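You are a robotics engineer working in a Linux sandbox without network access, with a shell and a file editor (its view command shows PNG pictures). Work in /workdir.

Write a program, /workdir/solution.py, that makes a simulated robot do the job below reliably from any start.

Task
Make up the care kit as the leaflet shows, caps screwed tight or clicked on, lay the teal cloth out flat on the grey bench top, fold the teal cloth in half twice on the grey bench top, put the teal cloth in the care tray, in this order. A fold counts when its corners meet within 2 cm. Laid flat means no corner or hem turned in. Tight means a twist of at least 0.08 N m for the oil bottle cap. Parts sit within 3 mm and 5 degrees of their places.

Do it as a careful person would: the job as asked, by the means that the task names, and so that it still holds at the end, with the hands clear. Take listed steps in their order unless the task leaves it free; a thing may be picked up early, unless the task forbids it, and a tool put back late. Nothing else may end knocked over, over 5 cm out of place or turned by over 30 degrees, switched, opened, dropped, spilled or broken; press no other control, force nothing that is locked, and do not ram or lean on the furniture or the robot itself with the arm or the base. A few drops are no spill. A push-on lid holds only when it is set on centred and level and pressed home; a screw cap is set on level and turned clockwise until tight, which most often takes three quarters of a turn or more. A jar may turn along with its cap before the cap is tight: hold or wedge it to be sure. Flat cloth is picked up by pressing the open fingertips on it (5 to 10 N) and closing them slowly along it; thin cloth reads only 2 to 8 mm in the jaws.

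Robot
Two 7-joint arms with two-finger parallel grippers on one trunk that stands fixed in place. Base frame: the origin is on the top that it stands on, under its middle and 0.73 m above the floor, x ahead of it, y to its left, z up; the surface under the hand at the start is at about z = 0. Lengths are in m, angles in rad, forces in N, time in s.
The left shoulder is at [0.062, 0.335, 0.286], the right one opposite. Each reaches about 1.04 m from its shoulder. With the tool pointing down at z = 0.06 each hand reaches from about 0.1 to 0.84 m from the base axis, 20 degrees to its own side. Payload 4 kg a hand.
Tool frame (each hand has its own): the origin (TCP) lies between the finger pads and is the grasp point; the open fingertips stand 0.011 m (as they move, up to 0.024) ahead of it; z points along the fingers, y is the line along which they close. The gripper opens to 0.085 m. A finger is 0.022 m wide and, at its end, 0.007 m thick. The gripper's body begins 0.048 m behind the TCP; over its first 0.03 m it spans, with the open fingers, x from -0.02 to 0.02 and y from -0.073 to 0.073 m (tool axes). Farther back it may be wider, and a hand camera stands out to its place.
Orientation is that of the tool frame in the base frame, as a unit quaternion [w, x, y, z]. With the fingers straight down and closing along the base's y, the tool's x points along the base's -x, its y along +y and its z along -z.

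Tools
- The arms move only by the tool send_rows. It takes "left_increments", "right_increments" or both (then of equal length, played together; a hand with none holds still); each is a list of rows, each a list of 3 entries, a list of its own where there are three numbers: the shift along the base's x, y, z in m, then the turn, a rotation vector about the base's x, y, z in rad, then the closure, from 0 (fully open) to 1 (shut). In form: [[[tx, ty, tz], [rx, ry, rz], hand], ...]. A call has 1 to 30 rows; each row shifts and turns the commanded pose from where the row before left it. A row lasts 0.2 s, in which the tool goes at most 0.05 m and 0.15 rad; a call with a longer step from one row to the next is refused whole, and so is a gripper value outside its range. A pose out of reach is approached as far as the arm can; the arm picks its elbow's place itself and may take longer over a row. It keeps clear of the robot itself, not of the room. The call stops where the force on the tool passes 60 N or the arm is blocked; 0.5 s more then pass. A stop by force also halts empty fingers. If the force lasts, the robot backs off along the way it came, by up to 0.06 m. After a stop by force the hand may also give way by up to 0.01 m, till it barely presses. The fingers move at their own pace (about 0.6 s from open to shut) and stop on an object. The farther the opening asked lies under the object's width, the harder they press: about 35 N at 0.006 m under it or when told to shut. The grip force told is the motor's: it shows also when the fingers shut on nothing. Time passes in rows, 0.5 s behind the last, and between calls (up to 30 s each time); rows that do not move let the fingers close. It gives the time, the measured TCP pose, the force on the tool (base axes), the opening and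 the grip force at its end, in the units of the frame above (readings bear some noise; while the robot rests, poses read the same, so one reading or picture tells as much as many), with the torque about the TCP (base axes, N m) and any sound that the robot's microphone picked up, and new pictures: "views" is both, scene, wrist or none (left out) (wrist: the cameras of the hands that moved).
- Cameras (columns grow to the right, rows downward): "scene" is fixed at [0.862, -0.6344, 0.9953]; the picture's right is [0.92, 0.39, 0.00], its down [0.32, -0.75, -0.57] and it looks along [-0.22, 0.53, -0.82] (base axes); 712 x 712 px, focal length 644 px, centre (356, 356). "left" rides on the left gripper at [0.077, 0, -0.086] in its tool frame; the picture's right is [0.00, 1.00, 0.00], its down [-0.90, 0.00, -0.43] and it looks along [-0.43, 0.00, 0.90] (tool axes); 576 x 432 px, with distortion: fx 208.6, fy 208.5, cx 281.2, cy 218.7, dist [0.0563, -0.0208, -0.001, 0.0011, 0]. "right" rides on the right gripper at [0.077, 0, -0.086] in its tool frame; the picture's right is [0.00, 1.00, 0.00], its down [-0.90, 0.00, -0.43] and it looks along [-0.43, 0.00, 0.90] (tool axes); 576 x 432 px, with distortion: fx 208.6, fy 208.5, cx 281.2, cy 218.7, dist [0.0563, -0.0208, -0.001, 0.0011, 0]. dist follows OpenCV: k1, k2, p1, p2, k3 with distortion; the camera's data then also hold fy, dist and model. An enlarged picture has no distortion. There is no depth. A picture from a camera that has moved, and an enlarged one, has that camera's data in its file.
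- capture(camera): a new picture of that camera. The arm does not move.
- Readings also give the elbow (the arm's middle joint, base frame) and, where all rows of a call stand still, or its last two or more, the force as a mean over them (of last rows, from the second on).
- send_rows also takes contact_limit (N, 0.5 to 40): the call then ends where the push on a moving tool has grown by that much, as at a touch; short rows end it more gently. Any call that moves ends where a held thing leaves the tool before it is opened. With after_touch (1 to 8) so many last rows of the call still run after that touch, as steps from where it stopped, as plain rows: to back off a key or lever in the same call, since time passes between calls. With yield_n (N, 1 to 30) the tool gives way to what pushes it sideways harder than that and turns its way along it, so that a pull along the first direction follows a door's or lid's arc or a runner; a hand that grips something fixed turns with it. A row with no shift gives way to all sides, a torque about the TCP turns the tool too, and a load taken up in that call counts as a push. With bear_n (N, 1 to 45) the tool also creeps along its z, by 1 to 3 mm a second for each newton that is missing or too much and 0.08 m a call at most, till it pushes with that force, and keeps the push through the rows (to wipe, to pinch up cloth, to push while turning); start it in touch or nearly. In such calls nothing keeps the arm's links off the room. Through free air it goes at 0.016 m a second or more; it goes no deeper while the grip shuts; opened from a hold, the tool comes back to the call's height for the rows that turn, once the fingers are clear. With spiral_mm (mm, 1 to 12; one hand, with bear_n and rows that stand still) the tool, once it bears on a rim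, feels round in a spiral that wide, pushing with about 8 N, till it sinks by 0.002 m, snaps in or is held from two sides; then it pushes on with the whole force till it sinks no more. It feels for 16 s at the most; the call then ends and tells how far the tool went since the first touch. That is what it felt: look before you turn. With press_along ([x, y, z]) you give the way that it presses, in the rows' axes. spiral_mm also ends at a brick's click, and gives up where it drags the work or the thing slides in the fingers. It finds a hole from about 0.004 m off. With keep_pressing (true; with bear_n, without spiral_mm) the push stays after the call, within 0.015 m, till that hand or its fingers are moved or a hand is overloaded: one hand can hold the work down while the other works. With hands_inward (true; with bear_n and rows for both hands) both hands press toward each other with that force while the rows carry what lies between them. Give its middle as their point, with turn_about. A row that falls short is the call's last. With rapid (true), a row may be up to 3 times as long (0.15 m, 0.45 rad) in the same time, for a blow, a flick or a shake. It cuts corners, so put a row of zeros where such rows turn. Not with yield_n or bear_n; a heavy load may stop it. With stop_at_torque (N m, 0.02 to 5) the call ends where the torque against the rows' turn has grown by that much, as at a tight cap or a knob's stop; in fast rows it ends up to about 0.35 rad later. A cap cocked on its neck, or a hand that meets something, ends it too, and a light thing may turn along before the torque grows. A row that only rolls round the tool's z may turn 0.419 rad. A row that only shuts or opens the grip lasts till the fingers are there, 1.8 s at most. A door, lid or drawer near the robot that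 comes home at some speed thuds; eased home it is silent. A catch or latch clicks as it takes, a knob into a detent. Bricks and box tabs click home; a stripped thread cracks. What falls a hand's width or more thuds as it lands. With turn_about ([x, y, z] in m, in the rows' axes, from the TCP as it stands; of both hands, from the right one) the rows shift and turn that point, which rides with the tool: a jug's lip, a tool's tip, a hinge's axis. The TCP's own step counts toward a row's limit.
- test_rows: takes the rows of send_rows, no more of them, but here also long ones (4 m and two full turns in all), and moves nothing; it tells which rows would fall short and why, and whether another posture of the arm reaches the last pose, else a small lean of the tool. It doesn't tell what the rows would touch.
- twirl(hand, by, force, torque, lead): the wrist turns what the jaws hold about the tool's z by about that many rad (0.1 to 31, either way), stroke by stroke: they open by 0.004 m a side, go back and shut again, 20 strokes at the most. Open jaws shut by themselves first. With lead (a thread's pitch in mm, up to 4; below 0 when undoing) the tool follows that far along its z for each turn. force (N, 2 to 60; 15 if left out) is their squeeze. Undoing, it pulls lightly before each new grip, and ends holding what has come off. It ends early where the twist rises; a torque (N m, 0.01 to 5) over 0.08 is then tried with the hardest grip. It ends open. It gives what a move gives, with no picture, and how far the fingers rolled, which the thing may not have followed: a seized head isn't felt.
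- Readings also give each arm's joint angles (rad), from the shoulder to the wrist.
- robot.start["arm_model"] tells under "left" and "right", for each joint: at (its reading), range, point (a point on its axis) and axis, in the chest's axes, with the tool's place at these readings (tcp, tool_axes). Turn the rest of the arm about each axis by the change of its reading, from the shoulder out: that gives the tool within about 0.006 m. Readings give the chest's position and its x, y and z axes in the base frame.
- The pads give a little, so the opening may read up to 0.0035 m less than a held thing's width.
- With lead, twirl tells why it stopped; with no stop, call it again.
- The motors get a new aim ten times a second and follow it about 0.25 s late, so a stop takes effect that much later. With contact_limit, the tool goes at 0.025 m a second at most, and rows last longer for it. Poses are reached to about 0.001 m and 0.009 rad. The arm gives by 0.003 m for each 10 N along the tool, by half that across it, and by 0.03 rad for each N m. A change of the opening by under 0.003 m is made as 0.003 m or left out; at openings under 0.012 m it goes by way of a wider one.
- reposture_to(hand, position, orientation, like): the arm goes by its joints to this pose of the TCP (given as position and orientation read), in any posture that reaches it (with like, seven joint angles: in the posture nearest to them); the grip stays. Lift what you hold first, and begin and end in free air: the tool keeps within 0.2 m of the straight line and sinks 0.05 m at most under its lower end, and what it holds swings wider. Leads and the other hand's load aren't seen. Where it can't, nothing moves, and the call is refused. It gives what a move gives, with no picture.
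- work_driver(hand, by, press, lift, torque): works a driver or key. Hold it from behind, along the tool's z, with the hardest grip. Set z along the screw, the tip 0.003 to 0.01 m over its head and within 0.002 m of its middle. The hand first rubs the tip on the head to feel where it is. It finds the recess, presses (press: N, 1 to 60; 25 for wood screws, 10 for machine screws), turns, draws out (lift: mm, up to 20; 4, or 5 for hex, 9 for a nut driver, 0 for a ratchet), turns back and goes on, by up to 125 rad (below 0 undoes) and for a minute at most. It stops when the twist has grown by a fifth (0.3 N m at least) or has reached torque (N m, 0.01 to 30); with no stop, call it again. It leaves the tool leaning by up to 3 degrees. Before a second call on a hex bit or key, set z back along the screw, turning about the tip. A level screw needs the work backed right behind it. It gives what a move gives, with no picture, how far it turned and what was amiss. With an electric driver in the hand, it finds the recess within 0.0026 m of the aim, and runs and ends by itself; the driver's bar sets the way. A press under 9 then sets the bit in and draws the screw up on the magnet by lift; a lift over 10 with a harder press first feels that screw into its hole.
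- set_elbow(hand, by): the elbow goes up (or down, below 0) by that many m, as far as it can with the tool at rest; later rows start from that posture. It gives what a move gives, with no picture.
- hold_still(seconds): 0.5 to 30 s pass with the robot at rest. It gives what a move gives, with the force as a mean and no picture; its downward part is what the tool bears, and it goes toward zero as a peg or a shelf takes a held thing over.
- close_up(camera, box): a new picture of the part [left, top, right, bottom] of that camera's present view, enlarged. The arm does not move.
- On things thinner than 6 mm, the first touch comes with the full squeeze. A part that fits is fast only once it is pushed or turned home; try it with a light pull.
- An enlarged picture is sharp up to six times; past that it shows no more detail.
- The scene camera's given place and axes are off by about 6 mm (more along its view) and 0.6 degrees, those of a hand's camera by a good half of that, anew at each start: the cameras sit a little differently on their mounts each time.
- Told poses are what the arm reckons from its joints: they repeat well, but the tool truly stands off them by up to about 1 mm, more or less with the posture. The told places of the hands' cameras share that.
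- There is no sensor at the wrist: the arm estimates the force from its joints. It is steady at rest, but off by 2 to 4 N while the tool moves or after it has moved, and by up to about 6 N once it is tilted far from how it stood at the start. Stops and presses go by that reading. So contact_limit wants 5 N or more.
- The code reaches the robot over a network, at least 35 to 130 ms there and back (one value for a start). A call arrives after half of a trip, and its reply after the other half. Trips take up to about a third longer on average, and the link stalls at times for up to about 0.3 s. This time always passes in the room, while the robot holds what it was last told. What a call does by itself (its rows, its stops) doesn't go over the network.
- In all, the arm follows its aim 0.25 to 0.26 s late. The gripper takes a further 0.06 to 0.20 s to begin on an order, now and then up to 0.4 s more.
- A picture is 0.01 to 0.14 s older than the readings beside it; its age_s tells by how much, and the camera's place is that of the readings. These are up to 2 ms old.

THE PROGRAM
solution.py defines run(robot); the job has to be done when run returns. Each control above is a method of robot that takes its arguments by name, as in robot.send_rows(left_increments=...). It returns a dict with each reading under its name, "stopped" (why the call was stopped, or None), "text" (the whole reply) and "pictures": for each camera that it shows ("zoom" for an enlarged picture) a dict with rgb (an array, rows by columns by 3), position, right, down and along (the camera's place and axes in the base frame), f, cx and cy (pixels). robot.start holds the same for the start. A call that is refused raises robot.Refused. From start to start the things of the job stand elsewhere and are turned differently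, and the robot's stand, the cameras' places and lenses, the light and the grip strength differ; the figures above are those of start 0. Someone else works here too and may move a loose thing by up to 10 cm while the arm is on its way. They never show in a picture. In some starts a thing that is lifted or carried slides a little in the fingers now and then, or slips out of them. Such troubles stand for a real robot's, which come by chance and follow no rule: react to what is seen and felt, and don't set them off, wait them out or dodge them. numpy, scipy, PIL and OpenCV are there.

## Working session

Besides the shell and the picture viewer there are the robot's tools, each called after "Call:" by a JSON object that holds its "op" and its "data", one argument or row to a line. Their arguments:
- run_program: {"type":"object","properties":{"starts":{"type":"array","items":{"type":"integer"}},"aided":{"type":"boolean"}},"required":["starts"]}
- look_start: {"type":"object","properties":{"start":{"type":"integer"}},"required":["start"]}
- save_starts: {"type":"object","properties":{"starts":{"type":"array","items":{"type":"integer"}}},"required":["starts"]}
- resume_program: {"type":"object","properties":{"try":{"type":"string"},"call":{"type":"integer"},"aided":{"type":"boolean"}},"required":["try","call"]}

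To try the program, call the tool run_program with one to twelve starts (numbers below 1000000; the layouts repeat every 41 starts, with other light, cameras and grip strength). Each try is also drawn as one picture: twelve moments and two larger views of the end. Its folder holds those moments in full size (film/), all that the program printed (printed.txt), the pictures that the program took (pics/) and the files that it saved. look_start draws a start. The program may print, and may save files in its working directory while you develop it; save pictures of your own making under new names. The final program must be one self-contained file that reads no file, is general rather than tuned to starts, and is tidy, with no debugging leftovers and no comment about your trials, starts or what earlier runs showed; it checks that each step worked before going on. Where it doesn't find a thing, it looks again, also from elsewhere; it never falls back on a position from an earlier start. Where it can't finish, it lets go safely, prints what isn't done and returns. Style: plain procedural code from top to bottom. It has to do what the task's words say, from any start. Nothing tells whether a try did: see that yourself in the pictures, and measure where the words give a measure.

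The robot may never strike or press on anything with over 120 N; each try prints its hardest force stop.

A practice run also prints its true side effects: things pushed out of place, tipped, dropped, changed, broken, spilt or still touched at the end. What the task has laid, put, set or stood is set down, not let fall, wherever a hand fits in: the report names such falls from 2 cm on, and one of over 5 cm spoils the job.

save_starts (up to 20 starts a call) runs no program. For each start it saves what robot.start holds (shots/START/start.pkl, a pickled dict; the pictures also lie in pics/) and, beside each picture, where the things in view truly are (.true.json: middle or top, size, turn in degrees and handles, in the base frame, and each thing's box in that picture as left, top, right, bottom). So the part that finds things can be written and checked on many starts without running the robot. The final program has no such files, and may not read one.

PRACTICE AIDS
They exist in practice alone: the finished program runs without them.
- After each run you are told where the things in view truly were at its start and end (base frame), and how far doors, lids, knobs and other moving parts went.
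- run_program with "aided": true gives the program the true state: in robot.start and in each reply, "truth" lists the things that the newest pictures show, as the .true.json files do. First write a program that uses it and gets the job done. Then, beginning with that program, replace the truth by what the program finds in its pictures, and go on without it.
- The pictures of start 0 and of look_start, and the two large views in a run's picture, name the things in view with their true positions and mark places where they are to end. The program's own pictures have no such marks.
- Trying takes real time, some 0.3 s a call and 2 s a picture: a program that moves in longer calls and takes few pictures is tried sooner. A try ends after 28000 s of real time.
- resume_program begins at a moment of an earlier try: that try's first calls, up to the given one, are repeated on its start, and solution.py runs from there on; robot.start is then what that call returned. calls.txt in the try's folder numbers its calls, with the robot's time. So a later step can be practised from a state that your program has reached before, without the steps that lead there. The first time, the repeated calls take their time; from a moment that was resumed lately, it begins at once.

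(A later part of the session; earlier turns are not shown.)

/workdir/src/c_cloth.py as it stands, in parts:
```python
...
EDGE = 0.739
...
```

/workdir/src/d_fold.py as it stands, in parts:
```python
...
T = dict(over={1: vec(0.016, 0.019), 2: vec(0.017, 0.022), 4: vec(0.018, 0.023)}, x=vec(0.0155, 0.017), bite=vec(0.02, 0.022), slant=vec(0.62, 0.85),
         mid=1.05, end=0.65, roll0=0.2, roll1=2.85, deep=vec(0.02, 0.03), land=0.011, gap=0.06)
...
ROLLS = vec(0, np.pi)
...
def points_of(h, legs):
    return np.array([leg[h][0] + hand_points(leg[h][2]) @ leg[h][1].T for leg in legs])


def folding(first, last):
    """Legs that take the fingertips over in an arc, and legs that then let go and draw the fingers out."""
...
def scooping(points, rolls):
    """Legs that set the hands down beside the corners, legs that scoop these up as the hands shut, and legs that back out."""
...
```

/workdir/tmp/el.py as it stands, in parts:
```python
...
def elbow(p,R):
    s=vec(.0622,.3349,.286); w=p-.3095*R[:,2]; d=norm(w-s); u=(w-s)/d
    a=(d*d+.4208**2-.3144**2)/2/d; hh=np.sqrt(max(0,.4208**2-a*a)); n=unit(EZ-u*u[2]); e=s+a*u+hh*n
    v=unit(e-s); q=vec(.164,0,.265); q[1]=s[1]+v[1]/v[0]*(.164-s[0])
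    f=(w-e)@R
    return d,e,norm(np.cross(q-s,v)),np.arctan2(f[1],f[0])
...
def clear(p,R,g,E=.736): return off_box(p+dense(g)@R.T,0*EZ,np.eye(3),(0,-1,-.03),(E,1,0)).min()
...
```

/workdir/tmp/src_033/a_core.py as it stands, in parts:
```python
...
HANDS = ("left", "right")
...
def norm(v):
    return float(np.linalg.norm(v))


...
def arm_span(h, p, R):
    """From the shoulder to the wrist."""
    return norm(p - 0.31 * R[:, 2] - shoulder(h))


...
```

```bash
cd /workdir && cat > tmp/el3.py <<'E'
exec(open('/workdir/tmp/el.py').read().split("print('032_3'")[0])
for ys,rolls in (((.04,-.211),ROLLS),((.04,-.064),ROLLS),((.0,-.251),ROLLS),((0,-.104),0)):
    pts=np.column_stack([EDGE+T['x'],ys,(.003,.003)])
    b,s,o=scooping(pts,rolls)
    for h in HANDS:
        print(h,ys,'edge',[round(1000*clear(*l[h],E=.7375),1) for l in b[2:]+s+o[:1]],'span',[round(arm_span(h,*l[h][:2]),3) for l in (b[2],s[0],s[-1])],'ax',[round(l[h][1][0,2],2) for l in (b[2],s[0],s[2],s[-1])],'leaf',min(round(elbow(*l[h][:2])[2],4) for l in b+s) if h=='left' else '')
    # hand-hand
    L=points_of('left',b[2:]+s); R0=points_of('right',s[-1:]); R=points_of('right',b[2:]+s); L0=points_of('left',b[2:])
    print(' apart',np.linalg.norm(L.reshape(-1,1,3)-R0.reshape(-1,3),axis=2).min().round(4),np.linalg.norm(R.reshape(-1,1,3)-L0.reshape(-1,3),axis=2).min().round(4))
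    ov,out=folding(pts,pts*(0,1,0)+(.468,0,.013))
    print(' fold leaf',[round(elbow(*l['left'][:2])[2],3) for l in ov],'ax',[round(l['left'][1][0,2],2) for l in ov],[round(l['right'][1][0,2],2) for l in ov])
E
python3 tmp/el3.py; python3 mockf.py 1.57 .54 .29; python3 mockf.py 1.57 .54 .23
```

```text
left (0.04, -0.211) edge [np.float64(-0.6), np.float64(-0.9), np.float64(-0.0), np.float64(6.3), np.float64(5.7), np.float64(5.2), np.float64(5.0), np.float64(4.7), np.float64(3.4), np.float64(4.4), np.float64(4.5)] span [0.673, 0.676, 0.681] ax [np.float64(0.06), np.float64(0.07), np.float64(0.04), np.float64(0.06)] leaf 0.0517
right (0.04, -0.211) edge [np.float64(-1.8), np.float64(-0.7), np.float64(1.9), np.float64(6.8), np.float64(5.9), np.float64(5.3), np.float64(4.5), np.float64(4.2), np.float64(3.7), np.float64(3.0), np.float64(2.4)] span [0.696, 0.694, 0.695] ax [np.float64(0.05), np.float64(0.03), np.float64(0.01), np.float64(0.05)] leaf 
 apart 0.1933 0.2039
 fold leaf [0.053, 0.063, 0.074, 0.08, 0.086, 0.089, 0.088, 0.087] ax [np.float64(0.0), np.float64(0.0), np.float64(0.0), np.float64(0.0), np.float64(0.0), np.float64(0.0), np.float64(0.0), np.float64(0.0)] [np.float64(0.0), np.float64(0.0), np.float64(0.0), np.float64(0.0), np.float64(0.0), np.float64(0.0), np.float64(0.0), np.float64(0.0)]
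left (0.04, -0.064) edge [np.float64(-0.6), np.float64(-0.9), np.float64(-0.0), np.float64(6.3), np.float64(5.7), np.float64(5.2), np.float64(5.0), np.float64(4.7), np.float64(3.4), np.float64(4.4), np.float64(4.5)] span [0.673, 0.676, 0.681] ax [np.float64(0.06), np.float64(0.07), np.float64(0.04), np.float64(0.06)] leaf 0.0517
right (0.04, -0.064) edge [np.float64(1.0), np.float64(1.0), np.float64(2.8), np.float64(6.9), np.float64(6.6), np.float64(6.0), np.float64(5.5), np.float64(5.2), np.float64(4.7), np.float64(4.3), np.float64(4.5)] span [0.694, 0.695, 0.696] ax [np.float64(0.0), np.float64(0.0), np.float64(0.0), np.float64(0.01)] leaf 
 apart 0.0537 0.0594
 fold leaf [0.053, 0.063, 0.074, 0.08, 0.086, 0.089, 0.088, 0.087] ax [np.float64(0.0), np.float64(0.0), np.float64(0.0), np.float64(0.0), np.float64(0.0), np.float64(0.0), np.float64(0.0), np.float64(0.0)] [np.float64(0.0), np.float64(0.0), np.float64(0.0), np.float64(0.0), np.float64(0.0), np.float64(0.0), np.float64(0.0), np.float64(0.0)]
left (0.0, -0.251) edge [np.float64(-0.9), np.float64(-1.5), np.float64(-0.5), np.float64(6.0), np.float64(5.5), np.float64(5.0), np.float64(4.9), np.float64(4.6), np.float64(3.7), np.float64(4.3), np.float64(4.4)] span [0.676, 0.674, 0.682] ax [np.float64(0.07), np.float64(0.1), np.float64(0.06), np.float64(0.08)] leaf 0.052
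right (0.0, -0.251) edge [np.float64(-3.0), np.float64(-1.8), np.float64(0.9), np.float64(6.0), np.float64(5.2), np.float64(4.3), np.float64(3.8), np.float64(3.2), np.float64(2.8), np.float64(2.4), np.float64(1.3)] span [0.697, 0.695, 0.697] ax [np.float64(0.08), np.float64(0.05), np.float64(0.04), np.float64(0.07)] leaf 
 apart 0.1934 0.2038
 fold leaf [0.052, 0.063, 0.074, 0.08, 0.086, 0.09, 0.089, 0.088] ax [np.float64(0.0), np.float64(0.0), np.float64(0.0), np.float64(0.0), np.float64(0.0), np.float64(0.0), np.float64(0.0), np.float64(0.0)] [np.float64(0.0), np.float64(0.0), np.float64(0.0), np.float64(0.0), np.float64(0.0), np.float64(0.0), np.float64(0.0), np.float64(0.0)]
left (0, -0.104) edge [np.float64(-0.9), np.float64(-1.5), np.float64(-0.5), np.float64(6.0), np.float64(5.5), np.float64(5.0), np.float64(4.9), np.float64(4.6), np.float64(3.7), np.float64(4.3), np.float64(4.4)] span [0.676, 0.674, 0.682] ax [np.float64(0.07), np.float64(0.1), np.float64(0.06), np.float64(0.08)] leaf 0.052
right (0, -0.104) edge [np.float64(1.0), np.float64(1.0), np.float64(2.8), np.float64(6.9), np.float64(6.6), np.float64(6.0), np.float64(5.5), np.float64(5.2), np.float64(4.7), np.float64(4.3), np.float64(4.5)] span [0.696, 0.694, 0.696] ax [np.float64(0.0), np.float64(0.0), np.float64(0.0), np.float64(0.01)] leaf 
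 apart 0.0537 0.0594
 fold leaf [0.052, 0.063, 0.074, 0.08, 0.086, 0.09, 0.089, 0.088] ax [np.float64(0.0), np.float64(0.0), np.float64(0.0), np.float64(0.0), np.float64(0.0), np.float64(0.0), np.float64(0.0), np.float64(0.0)] [np.float64(0.0), np.float64(0.0), np.float64(0.0), np.float64(0.0), np.float64(0.0), np.float64(0.0), np.float64(0.0), np.float64(0.0)]
SLIDE -2.2838 [0.6308, -0.0252, 0.0] [0.6915, -0.0879, 0.0] ((True 0.244 0.0) (True 0.244 0.0) (True 0.2465 0.1047)) [-177.7162, 182.2838]
CLAMP [[0.7545, 0.0408, 0.003], [0.756, -0.2104, 0.003]] (0.6731 0.6961)
FOLD [[0.7545, 0.0408, 0.003], [0.756, -0.2104, 0.003]] [[0.4625, 0.0374, 0.013], [0.467, -0.2124, 0.013]] (0.011 0.011)
SLIDE 90.7528 [0.5449, -0.0884, 0.0] [0.548, -0.0154, 0.0] ((True 0.2373 0.1701) (True 0.239 0.17) (True 0.0908 0.0304)) [89.2472, -270.7528]
SLIDE 0.7528 [0.6289, -0.0102, 0.0] [0.6935, -0.011, 0.0] ((True False 0.0) (True False 0.0349) (True False 0.1396)) [179.2472]
CLAMP [[0.7545, 0.0427, 0.003], [0.756, -0.0637, 0.003]] (0.6729 0.6944)
FOLD [[0.7545, 0.0427, 0.003], [0.756, -0.0637, 0.003]] [[0.4645, 0.0364, 0.015], [0.469, -0.0684, 0.015]] (0.013 0.013)
SLIDE 90.7528 [0.5424, -0.0244, 0.0] [0.6945, -0.0154, 0.0] ((True False 0.0) (True False 0.0) (True False 0.1396)) [269.2472]
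CLAMP [[0.7545, 0.0412, 0.003], [0.756, -0.0653, 0.003]] (0.6731 0.6944)
WAYSIN ((-0.7611 (0.55 0.55) -0.0008 0.0045 0.0355 0.06) (-0.636 (0.65 0.65) -0.0008 0.0023 0.0568 0.0))
left limit 0.06 middle [ 0.548 -0.03   0.   ] 0.10741806030273438
3.117382287979126
SLIDE -2.2838 [0.6308, -0.0543, 0.0] [0.6915, -0.1479, 0.0] ((True 0.244 0.0) (True 0.2443 0.0349) (True 0.2495 0.2094)) [-177.7162, 182.2838]
CLAMP [[0.7545, -0.0192, 0.003], [0.756, -0.2704, 0.003]] (0.6727 0.6963)
FOLD [[0.7545, -0.0192, 0.003], [0.756, -0.2704, 0.003]] [[0.4625, -0.0226, 0.013], [0.467, -0.2724, 0.013]] (0.011 0.011)
SLIDE 90.7528 [0.5449, -0.1484, 0.0] [0.548, -0.02, 0.0] ((True 0.2373 0.1701) (True 0.2322 0.17) (True 0.0897 0.0304)) [89.2472, -270.7528]
SLIDE 0.7528 [0.6289, -0.0702, 0.0] [0.6935, -0.071, 0.0] ((True False 0.0) (True False 0.0) (True False 0.0698)) [179.2472]
CLAMP [[0.7545, -0.0173, 0.003], [0.756, -0.1237, 0.003]] (0.6755 0.6947)
FOLD [[0.7545, -0.0173, 0.003], [0.756, -0.1237, 0.003]] [[0.4645, -0.0236, 0.015], [0.469, -0.1284, 0.015]] (0.013 0.013)
SLIDE 90.7528 [0.5424, -0.0844, 0.0] [0.6945, -0.0754, 0.0] ((True False 0.0) (True False 0.0) (True False 0.0698)) [89.2472]
CLAMP [[0.7545, -0.0188, 0.003], [0.756, -0.1253, 0.003]] (0.6727 0.6949)
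WAYSIN ((-1.1 (0.55 0.55) -0.0008 0.0045 0.0355 0.0) (-0.97 (0.42 0.55) -0.0008 0.0045 0.0228 0.0))
left limit 0.0 middle [ 0.548      -0.05910747  0.        ] 0.06884980201721191
2.8859896659851074
```

```bash
cd /workdir && ls && cat src/d_fold.py && cat exp/f4.py exp/f5.py
```

```text
build.sh
cz.py
exp
fl.sh
fs.py
hang.py
hs.py
kk.py
kl.sh
kv.py
lay.py
lay2.py
lg.sh
mkset.py
mm.py
mock.py
mockc.py
mockf.py
mockk.py
mv.py
pics
plans.py
runs
seq.py
shots
solution.py
src
start0
tmp
tools.py
vs.py
zc.py


# ---------------------------------------------------------------- folding and stowing the cloth

T = dict(over={1: vec(0.016, 0.019), 2: vec(0.017, 0.022), 4: vec(0.018, 0.023)}, x=vec(0.0155, 0.017), bite=vec(0.02, 0.022), slant=vec(0.62, 0.85),
         mid=1.05, end=0.65, roll0=0.2, roll1=2.85, deep=vec(0.02, 0.03), land=0.011, gap=0.06)
SIDES = np.array([[1], [-1]])
ROLLS = vec(0, np.pi)


def corners_from(P, ahead):
    """The outline's near corners and its far ones, each left and right."""
    K = four_sides(P)[0]
    K = np.roll(K, 2 - np.argmax((K + np.roll(K, 1, 0)) @ ahead), 0)
    outs = [unit(unit(K[k] - K[k - 1]) + unit(K[k] - K[k - 3])) for k in range(4)]
    C = np.array([P[np.argmax(P @ out)] + 0.002 * out for out in outs])
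    return C[[3, 0]], C[[2, 1]]


def slide(far, goal, marks, gap):
    """Presses on the cloth and draws it till the side with these corners runs along y, with its middle at goal.

    marks: for each hand, how far behind that side and how far to the left it presses.
    """
    ahead = unit(np.cross(far[0] - far[1], EZ))
    turn, depth = -bearing(ahead), np.mean([back for back, _ in marks.values()])
    first, last = far.mean(0) - depth * ahead, goal - depth * EX
    arms = {h: rot(-EZ * turn) @ vec(depth - back, left, 0) for h, (back, left) in marks.items()}
    yaws = {h: easy_yaw(h, first + arm, np.cross(EZ, ahead), turn, last + rot(EZ * turn) @ arm, 0.1 * EX + 2 * arm)
            for h, arm in arms.items()}

    def poses(t):
        outs = {h: rot(EZ * t * turn) @ arm for h, arm in arms.items()}
        return {h: tips_at(h, first + t * (last - first) + out + 0.003 * EZ, yaws[h] + t * turn, gap,
                           making_way(h, unit(out), yaws[h] + t * turn, 0.17 * (h == "right"))) for h, out in outs.items()}
    trace("SLIDE", np.degrees(turn), first, last, [(fits(poses(t)), len(marks) > 1 and arms_apart(poses(t)), lean_of(poses(t))) for t in (0, 0.5, 1)], np.degrees(list(yaws.values())))
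    if not fits(poses(0)) or "left" not in marks and not done(go("left", vec(0.45, 0.4, 0.33))):
        return False
    if done(move(*way_onto(poses(0)))):
        move({"rows": 3}, *[{**poses(t), "speed": 0.075} for t in (0.25, 0.5, 0.75, 1)], {"rows": 1}, bear_n=5)
    lift_off(marks)
    return True


def from_the_side(h, p, slant, roll, gap=0.0, way=EX):
    """The pose of a hand that comes in from its side at a slant, rolled about its axis, with its lower fingertip at p.

    It leans as far as the reach needs, and as it takes to keep the left arm above the leaflet.
    """
    out = SIDE_OF[h] * np.cross(EZ, way)
    z, up = -out * np.sin(slant) - EZ * np.cos(slant), EZ * np.sin(slant) - out * np.cos(slant)
    x = way * np.cos(roll) + up * np.sin(roll)
    for lean in np.arange(0, 0.5, 0.01):
        R = rot(lean * unit(np.cross(z, EX))) @ np.column_stack([x, np.cross(z, x), z])
        tcp = p + np.sign(R[2, 1]) * R[:, 1] * gap / 2 - reach_of_tips(gap) * R[:, 2]
        if arm_span(h, tcp, R) < min(0.697, 0.523 + 0.58 * (tcp - 0.31 * R[:, 2])[2] + (h == "right")):
            break
    return tcp, R, gap


def both(points, slant, rolls, gap=0.0, speed=0.12, way=EX):
    """A leg that brings the lower fingertips of the left and the right hand to these points."""
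    each = zip(HANDS, points, slant * np.ones(2), rolls * np.ones(2))
    return {"speed": speed, "direct": True, **{h: from_the_side(h, p, s, roll, gap, way) for h, p, s, roll in each}}


def points_of(h, legs):
    return np.array([leg[h][0] + hand_points(leg[h][2]) @ leg[h][1].T for leg in legs])


def folding(first, last):
    """Legs that take the fingertips over in an arc, and legs that then let go and draw the fingers out."""
    arc = ((0.09, 0.04, 0.6), (0.25, 0.093, 1.1), (0.43, 0.124, 1.45), (0.61, 0.124, 1.75), (0.79, 0.097, 2.1),
           (0.92, 0.055, 2.45), (0.985, 0.018, T["roll1"] - 0.1), (1, 0, T["roll1"]))
    over = [both(first + t * (last - first) + height * (EZ - 0.03 * EY * SIDES),
                 np.interp(t, (0, 0.25, 0.7, 1), (0.75, T["mid"], T["mid"], T["end"])), ROLLS + roll) for t, height, roll in arc]
    out = [both(last + aside * EY * SIDES + z * EZ, T["end"], ROLLS + T["roll1"], 0.02, speed)
           for aside, z, speed in (*[(0, 0, 0.12)] * 3, (0.035, 0.003, 0.06), (0.035, 0.09, 0.2))]
    return over, out


def left_limit():
    """How far to the left the cloth may lie, for the left hand to have room beside the tray as it folds."""
    def clearance(y):
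        over, out = folding(*(vec(x, y - 0.02, 0.01) * np.ones((2, 1)) for x in (EDGE + 0.015, EDGE + 0.015 - CLOTH)))
        return min(0.006, room(np.vstack(points_of("left", over + out)), ["bench"]))
    return max(min(0.06, free_middle()[1] + 0.16) - np.arange(0, 0.09, 0.01), key=clearance)


def over_the_edge(P, ahead, layers, lengths):
    """Slides the cloth till the side that faces ahead just overhangs the bench's front edge.

    Gives its near corners then and its far ones, or None if it won't go there.
    """
    limit, over = left_limit(), T["over"][layers]
    for _ in range(5):
        near, far = corners_from(P, ahead)
        seen = far[:, 0] - EDGE
        far = np.array([a + max(length, norm(b - a)) * unit(b - a) for a, b, length in zip(near, far, lengths)])
        excess, goal = far[:, 0] - EDGE - over, vec(EDGE + over.mean(), limit - norm(far[0] - far[1]) / 2, 0)
        trace("EDGE", goal, near, far, seen, excess)
        if ahead[0] > 0.9 and -0.04 < far[0, 1] - limit < 0.01:
            if -0.004 < excess.min() and excess.max() < 0.005 and seen.min() > 0.01:
                rim = P[abs(P[:, 0] - EDGE + 0.005) < 0.01, 1]
                return near, np.column_stack([far[:, 0], (rim.max(), rim.min()), (0, 0)])
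            goal[1] = far[:, 1].mean()
        back = 0.065 if excess.mean() < 0 else lengths.mean() - 0.065
        far -= np.outer(over - over.mean(), unit((far - near).sum(0)))
        if layers == 1:
            slid = slide(far, goal, dict(left=(back, 0.122), right=(back, -0.122)), 0.0)
        elif layers == 2 and abs(bearing((far - near).sum(0))) > 0.25:
            goal = vec(free_middle()[0] + CLOTH / 2, max(goal[1], -0.02), 0)
            slid = slide(far, goal, dict(right=(0.055, 0), left=(0.238, 0)), OPEN)
        else:
            slid = slide(far, goal, dict(right=(back, 0)), OPEN)
        if not slid:
            break
        P, ahead = look_at_cloth(goal - EX * lengths.mean() / 2), EX
        show(P, [], "slid%d" % layers)
    return None


def scooping(points, rolls):
    """Legs that set the hands down beside the corners, legs that scoop these up as the hands shut, and legs that back out."""
    def leg(aside, z, gap=T["gap"], speed=0.05, back=0.0):
        return both(points + (aside * SIDES.T).T * EY + np.outer(z * np.ones(2), EZ) - back * EX, T["slant"], rolls + T["roll0"], gap, speed)
    entry, deep = T["bite"] * (1 - np.sin(T["slant"])), -0.003 - T["deep"]
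    beside = [leg(0.09, 0.17, speed=0.24, back=0.05), leg(0.05, 0.04, speed=0.2), leg(0.05, deep, speed=0.09)]
    under = [leg(entry, deep, speed=0.06), leg(entry, -0.003 - T["bite"] * np.cos(T["slant"])), leg(0, 0, speed=0.04)]
    shut = [leg(0, 0, gap) for gap in (*np.linspace(T["gap"], 0.015, 6)[1:], 0)]
    return beside, under + shut, [leg(0.05, -0.004, 0.04), *beside[1::-1]]


def take_corners(far, rolls):
    """Takes the overhanging corners by their faces: a finger slips in under each and lifts it as the hand shuts.

    Gives the places of these fingertips, or None with both hands empty and clear.
    """
    points = np.column_stack([EDGE + T["x"], far[:, 1] - T["bite"] * SIDES[:, 0], (0.003, 0.003)])
    beside, scoop, out = scooping(points, rolls)
    trace("CLAMP", points, [arm_span(h, *beside[2][h][:2]) for h in HANDS])
    taken = done(move(*beside[:2]))
    if taken:
        note(S["robot"].set_elbow(hand="left", by=0.1))
        taken = done(move(beside[2], {}))
        trace("ELBOW", S["left"]["elbow"], S["left"]["force"], S["right"]["force"])
    for h in HANDS[::-1]:
        steps = [{h: leg[h], "speed": leg["speed"]} for leg in scoop]
        taken = taken and done(move(steps[0]))
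        trace("stage", "under", points[HANDS.index(h)], 0.07)
        taken = taken and done(move(*steps[1:], {"rows": 3})) and holds(h)
    trace("GAPS", [S[h]["gap"] for h in HANDS], [S[h]["force"] for h in HANDS])
    trace("stage", "clamped", points.mean(0), np.ptp(points[:, 1]) / 2 + 0.06)
    if taken:
        for h in HANDS: snap(h, tips(h), 0.07)
        return points
    move({**{h: (None, None, 0.04) for h in HANDS}, "rows": 3}, *out)
    return None


def at_the_corners(P, ahead, layers, rolls):
    """Brings the side that faces ahead over the edge and takes its corners; gives the near ones, these and the fingertips."""
    lengths = np.linalg.norm(np.subtract(*corners_from(P, ahead)), axis=1) - 0.002
    for _ in range(3):
        corners = over_the_edge(P, ahead, layers, lengths)
        if corners is None:
            break
        points = take_corners(corners[1], rolls)
        if points is not None:
            return *corners, points
        P, ahead = look_at_cloth(corners[1].mean(0) - EX * lengths.mean() / 2), EX
        show(P, [], "missed")
    return None


def carry(legs):
    """Plays legs with the cloth in both hands, and tells whether they still have it."""
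    return done(move(*legs)) and all(map(holds, HANDS))


def fold(P, ahead, layers):
    """Folds the side that faces ahead over onto the opposite one, and gives the outline then."""
    taken = at_the_corners(P, ahead, layers, ROLLS)
    if taken:
        near, far, first = taken
        last = near + (far - first) * (1, -1, 0) - 0.002 * EY * SIDES + (T["land"] + 0.002 * layers) * EZ
        over, out = folding(first, last)
        trace("FOLD", first, last, [room(np.vstack(points_of(h, over + out)), ["bench"]) for h in HANDS])
        if carry(over[:5]):
            trace("stage", "hang", (first + last).mean(0) / 2 + 0.05 * EZ, 0.2)
            if carry(over[5:]):
                trace("stage", "laid", last.mean(0) + 0.05 * EX, 0.2)
                trace("ELBOW", S["left"]["elbow"], S["right"]["elbow"])
                for h in HANDS: snap(h, tips(h), 0.07)
        move(*out)
        S["trailing"] = -EX
    return look_at_cloth()


def ways_in(reach, half):
    """Legs that lay the folded cloth, which hangs so far from the hands, into the tray's compartment; the easiest first."""
    (c, R), ways = S["tray"], []
    path = ((reach - 0.05, reach + 0.05, 1.45, 0.0), (reach + 0.006, reach + 0.035, 1.45, 0.0), (reach - 0.015, reach - 0.02, 1.2, 0.0),
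            (0.045, 0.04, 0.8, 0.0), (0.012, 0.012, 0.45, 0.0), (0, 0, 0.3, 0.0), (0, 0, 0.3, 0.016))
    for way, *slants in itertools.product((R[:, 0], R[:, 1], -R[:, 0], -R[:, 1]), *[(0.65, 0.55, 0.42, 0.3)] * 2):
        if way[0] > 0.3:
            ends = c + R @ vec(0, -0.039, 0.02) + (reach - CLOTH / 4) * way + half * SIDES * np.cross(EZ, way)
            legs = [both(ends - back * way + z * EZ, np.maximum(slants, 0.55 * roll), roll, gap, 0.14, way) for back, z, roll, gap in path]
            hands = [points_of(h, legs[1:]) for h in HANDS]
            apart = np.linalg.norm(hands[0][2:, :, None] - hands[1][2:, None], axis=3).min()
            spans = [arm_span(h, *legs[-1][h][:2]) for h in HANDS]
            skew = sum(abs(legs[-1][h][1][:, 2] @ way) for h in HANDS)
            cost = skew - sum(slants) + 500 * max(0, 0.003 - room(np.vstack(hands).reshape(-1, 3))) + 200 * max(0, 0.012 - apart)
            ways.append((cost + 50 * max(0, max(spans) - 0.69), legs, slants, bearing(way), room(np.vstack(hands).reshape(-1, 3)), apart, skew))
    ways = sorted(ways, key=lambda way: way[0])
    trace("WAYSIN", [w[:1] + w[2:] for w in ways[:2]])
    return [way[1] for way in ways]


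def drawn_back(leg, by, speed):
    return {"speed": speed, **{h: (leg[h][0] - by * leg[h][1][:, 2],) for h in HANDS}}


def stow(P):
    """Lifts the folded cloth by two corners, one of them with all its loose ends, and lays it into the tray."""
    taken = at_the_corners(P, -EY, 4, 0)
    if not taken:
        return False
    near, _, first = taken
    lift = [both(first - back * EX + z * EZ, slant, roll)
            for back, z, slant, roll in ((0.02, 0.035, 0.7, 0.8), (0.08, 0.11, 0.8, 1.3), (0.11, 0.18, 0.8, 1.45))]
    options = ways_in((first - near)[:, 0].mean(), norm(first[0] - first[1]) / 2 - 0.002)
    legs = next((legs for legs in options[:6] if reachable(*lift[1:], *legs[1:6:2])), options[0])
    if not carry(lift):
        move(*lift[::-1], both(first - 0.05 * EX + 0.01 * EZ, T["slant"], T["roll0"]), {h: (None, None, 0.03) for h in HANDS})
        lift_off(HANDS)
        return False
    laid = carry(legs[:2] + [{"rows": 3}])
    trace("stage", "hang", S["tray"][0] + 0.07 * EZ, 0.18)
    laid = carry(legs[2:6]) and laid
    trace("stage", "laid", S["tray"][0], 0.16)
    for h in HANDS: snap(h, tips(h), 0.07)
    move(legs[6], {"rows": 2}, drawn_back(legs[6], 0.04, 0.06), drawn_back(legs[6], 0.12, 0.2))
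    return laid
def seen(P,text,r=0.2):
    show(P,[],text); snap('left',P.mean(0),r,0.0); return P
def chain(P):
    P=seen(fold(P,EX,1),'fold1'); lies_folded(P,CLOTH,CLOTH/2)
    if not 0.44<spread(P)<0.6: return
    P=seen(fold(P,-EY,2),'fold2',0.12); lies_folded(P,CLOTH/2,CLOTH/2)
    if not 0.2<spread(P)<0.32: return
    if stow(P):
        P=seen(look_at_cloth(S['tray'][0]-0.035*S['tray'][1][:,1],0.01),'end',0.12); lies_folded(P,CLOTH/2,CLOTH/2)
def run(robot):
    dev_begin(robot); S['wall']=1400; S['trailing']=EY
    sid=S['sid']
    log('T',T)
    try:
        ready_arms(); calibrate_left()
        S['things']={n:seat_of(n) for n in NAMES}
        while True:
            P=open_cloth(); show(P,[],'flat')
            chain(P)
    except Enough: pass
    except Failed as e:
        log('FAILED',e); print('FAILED',e)
```

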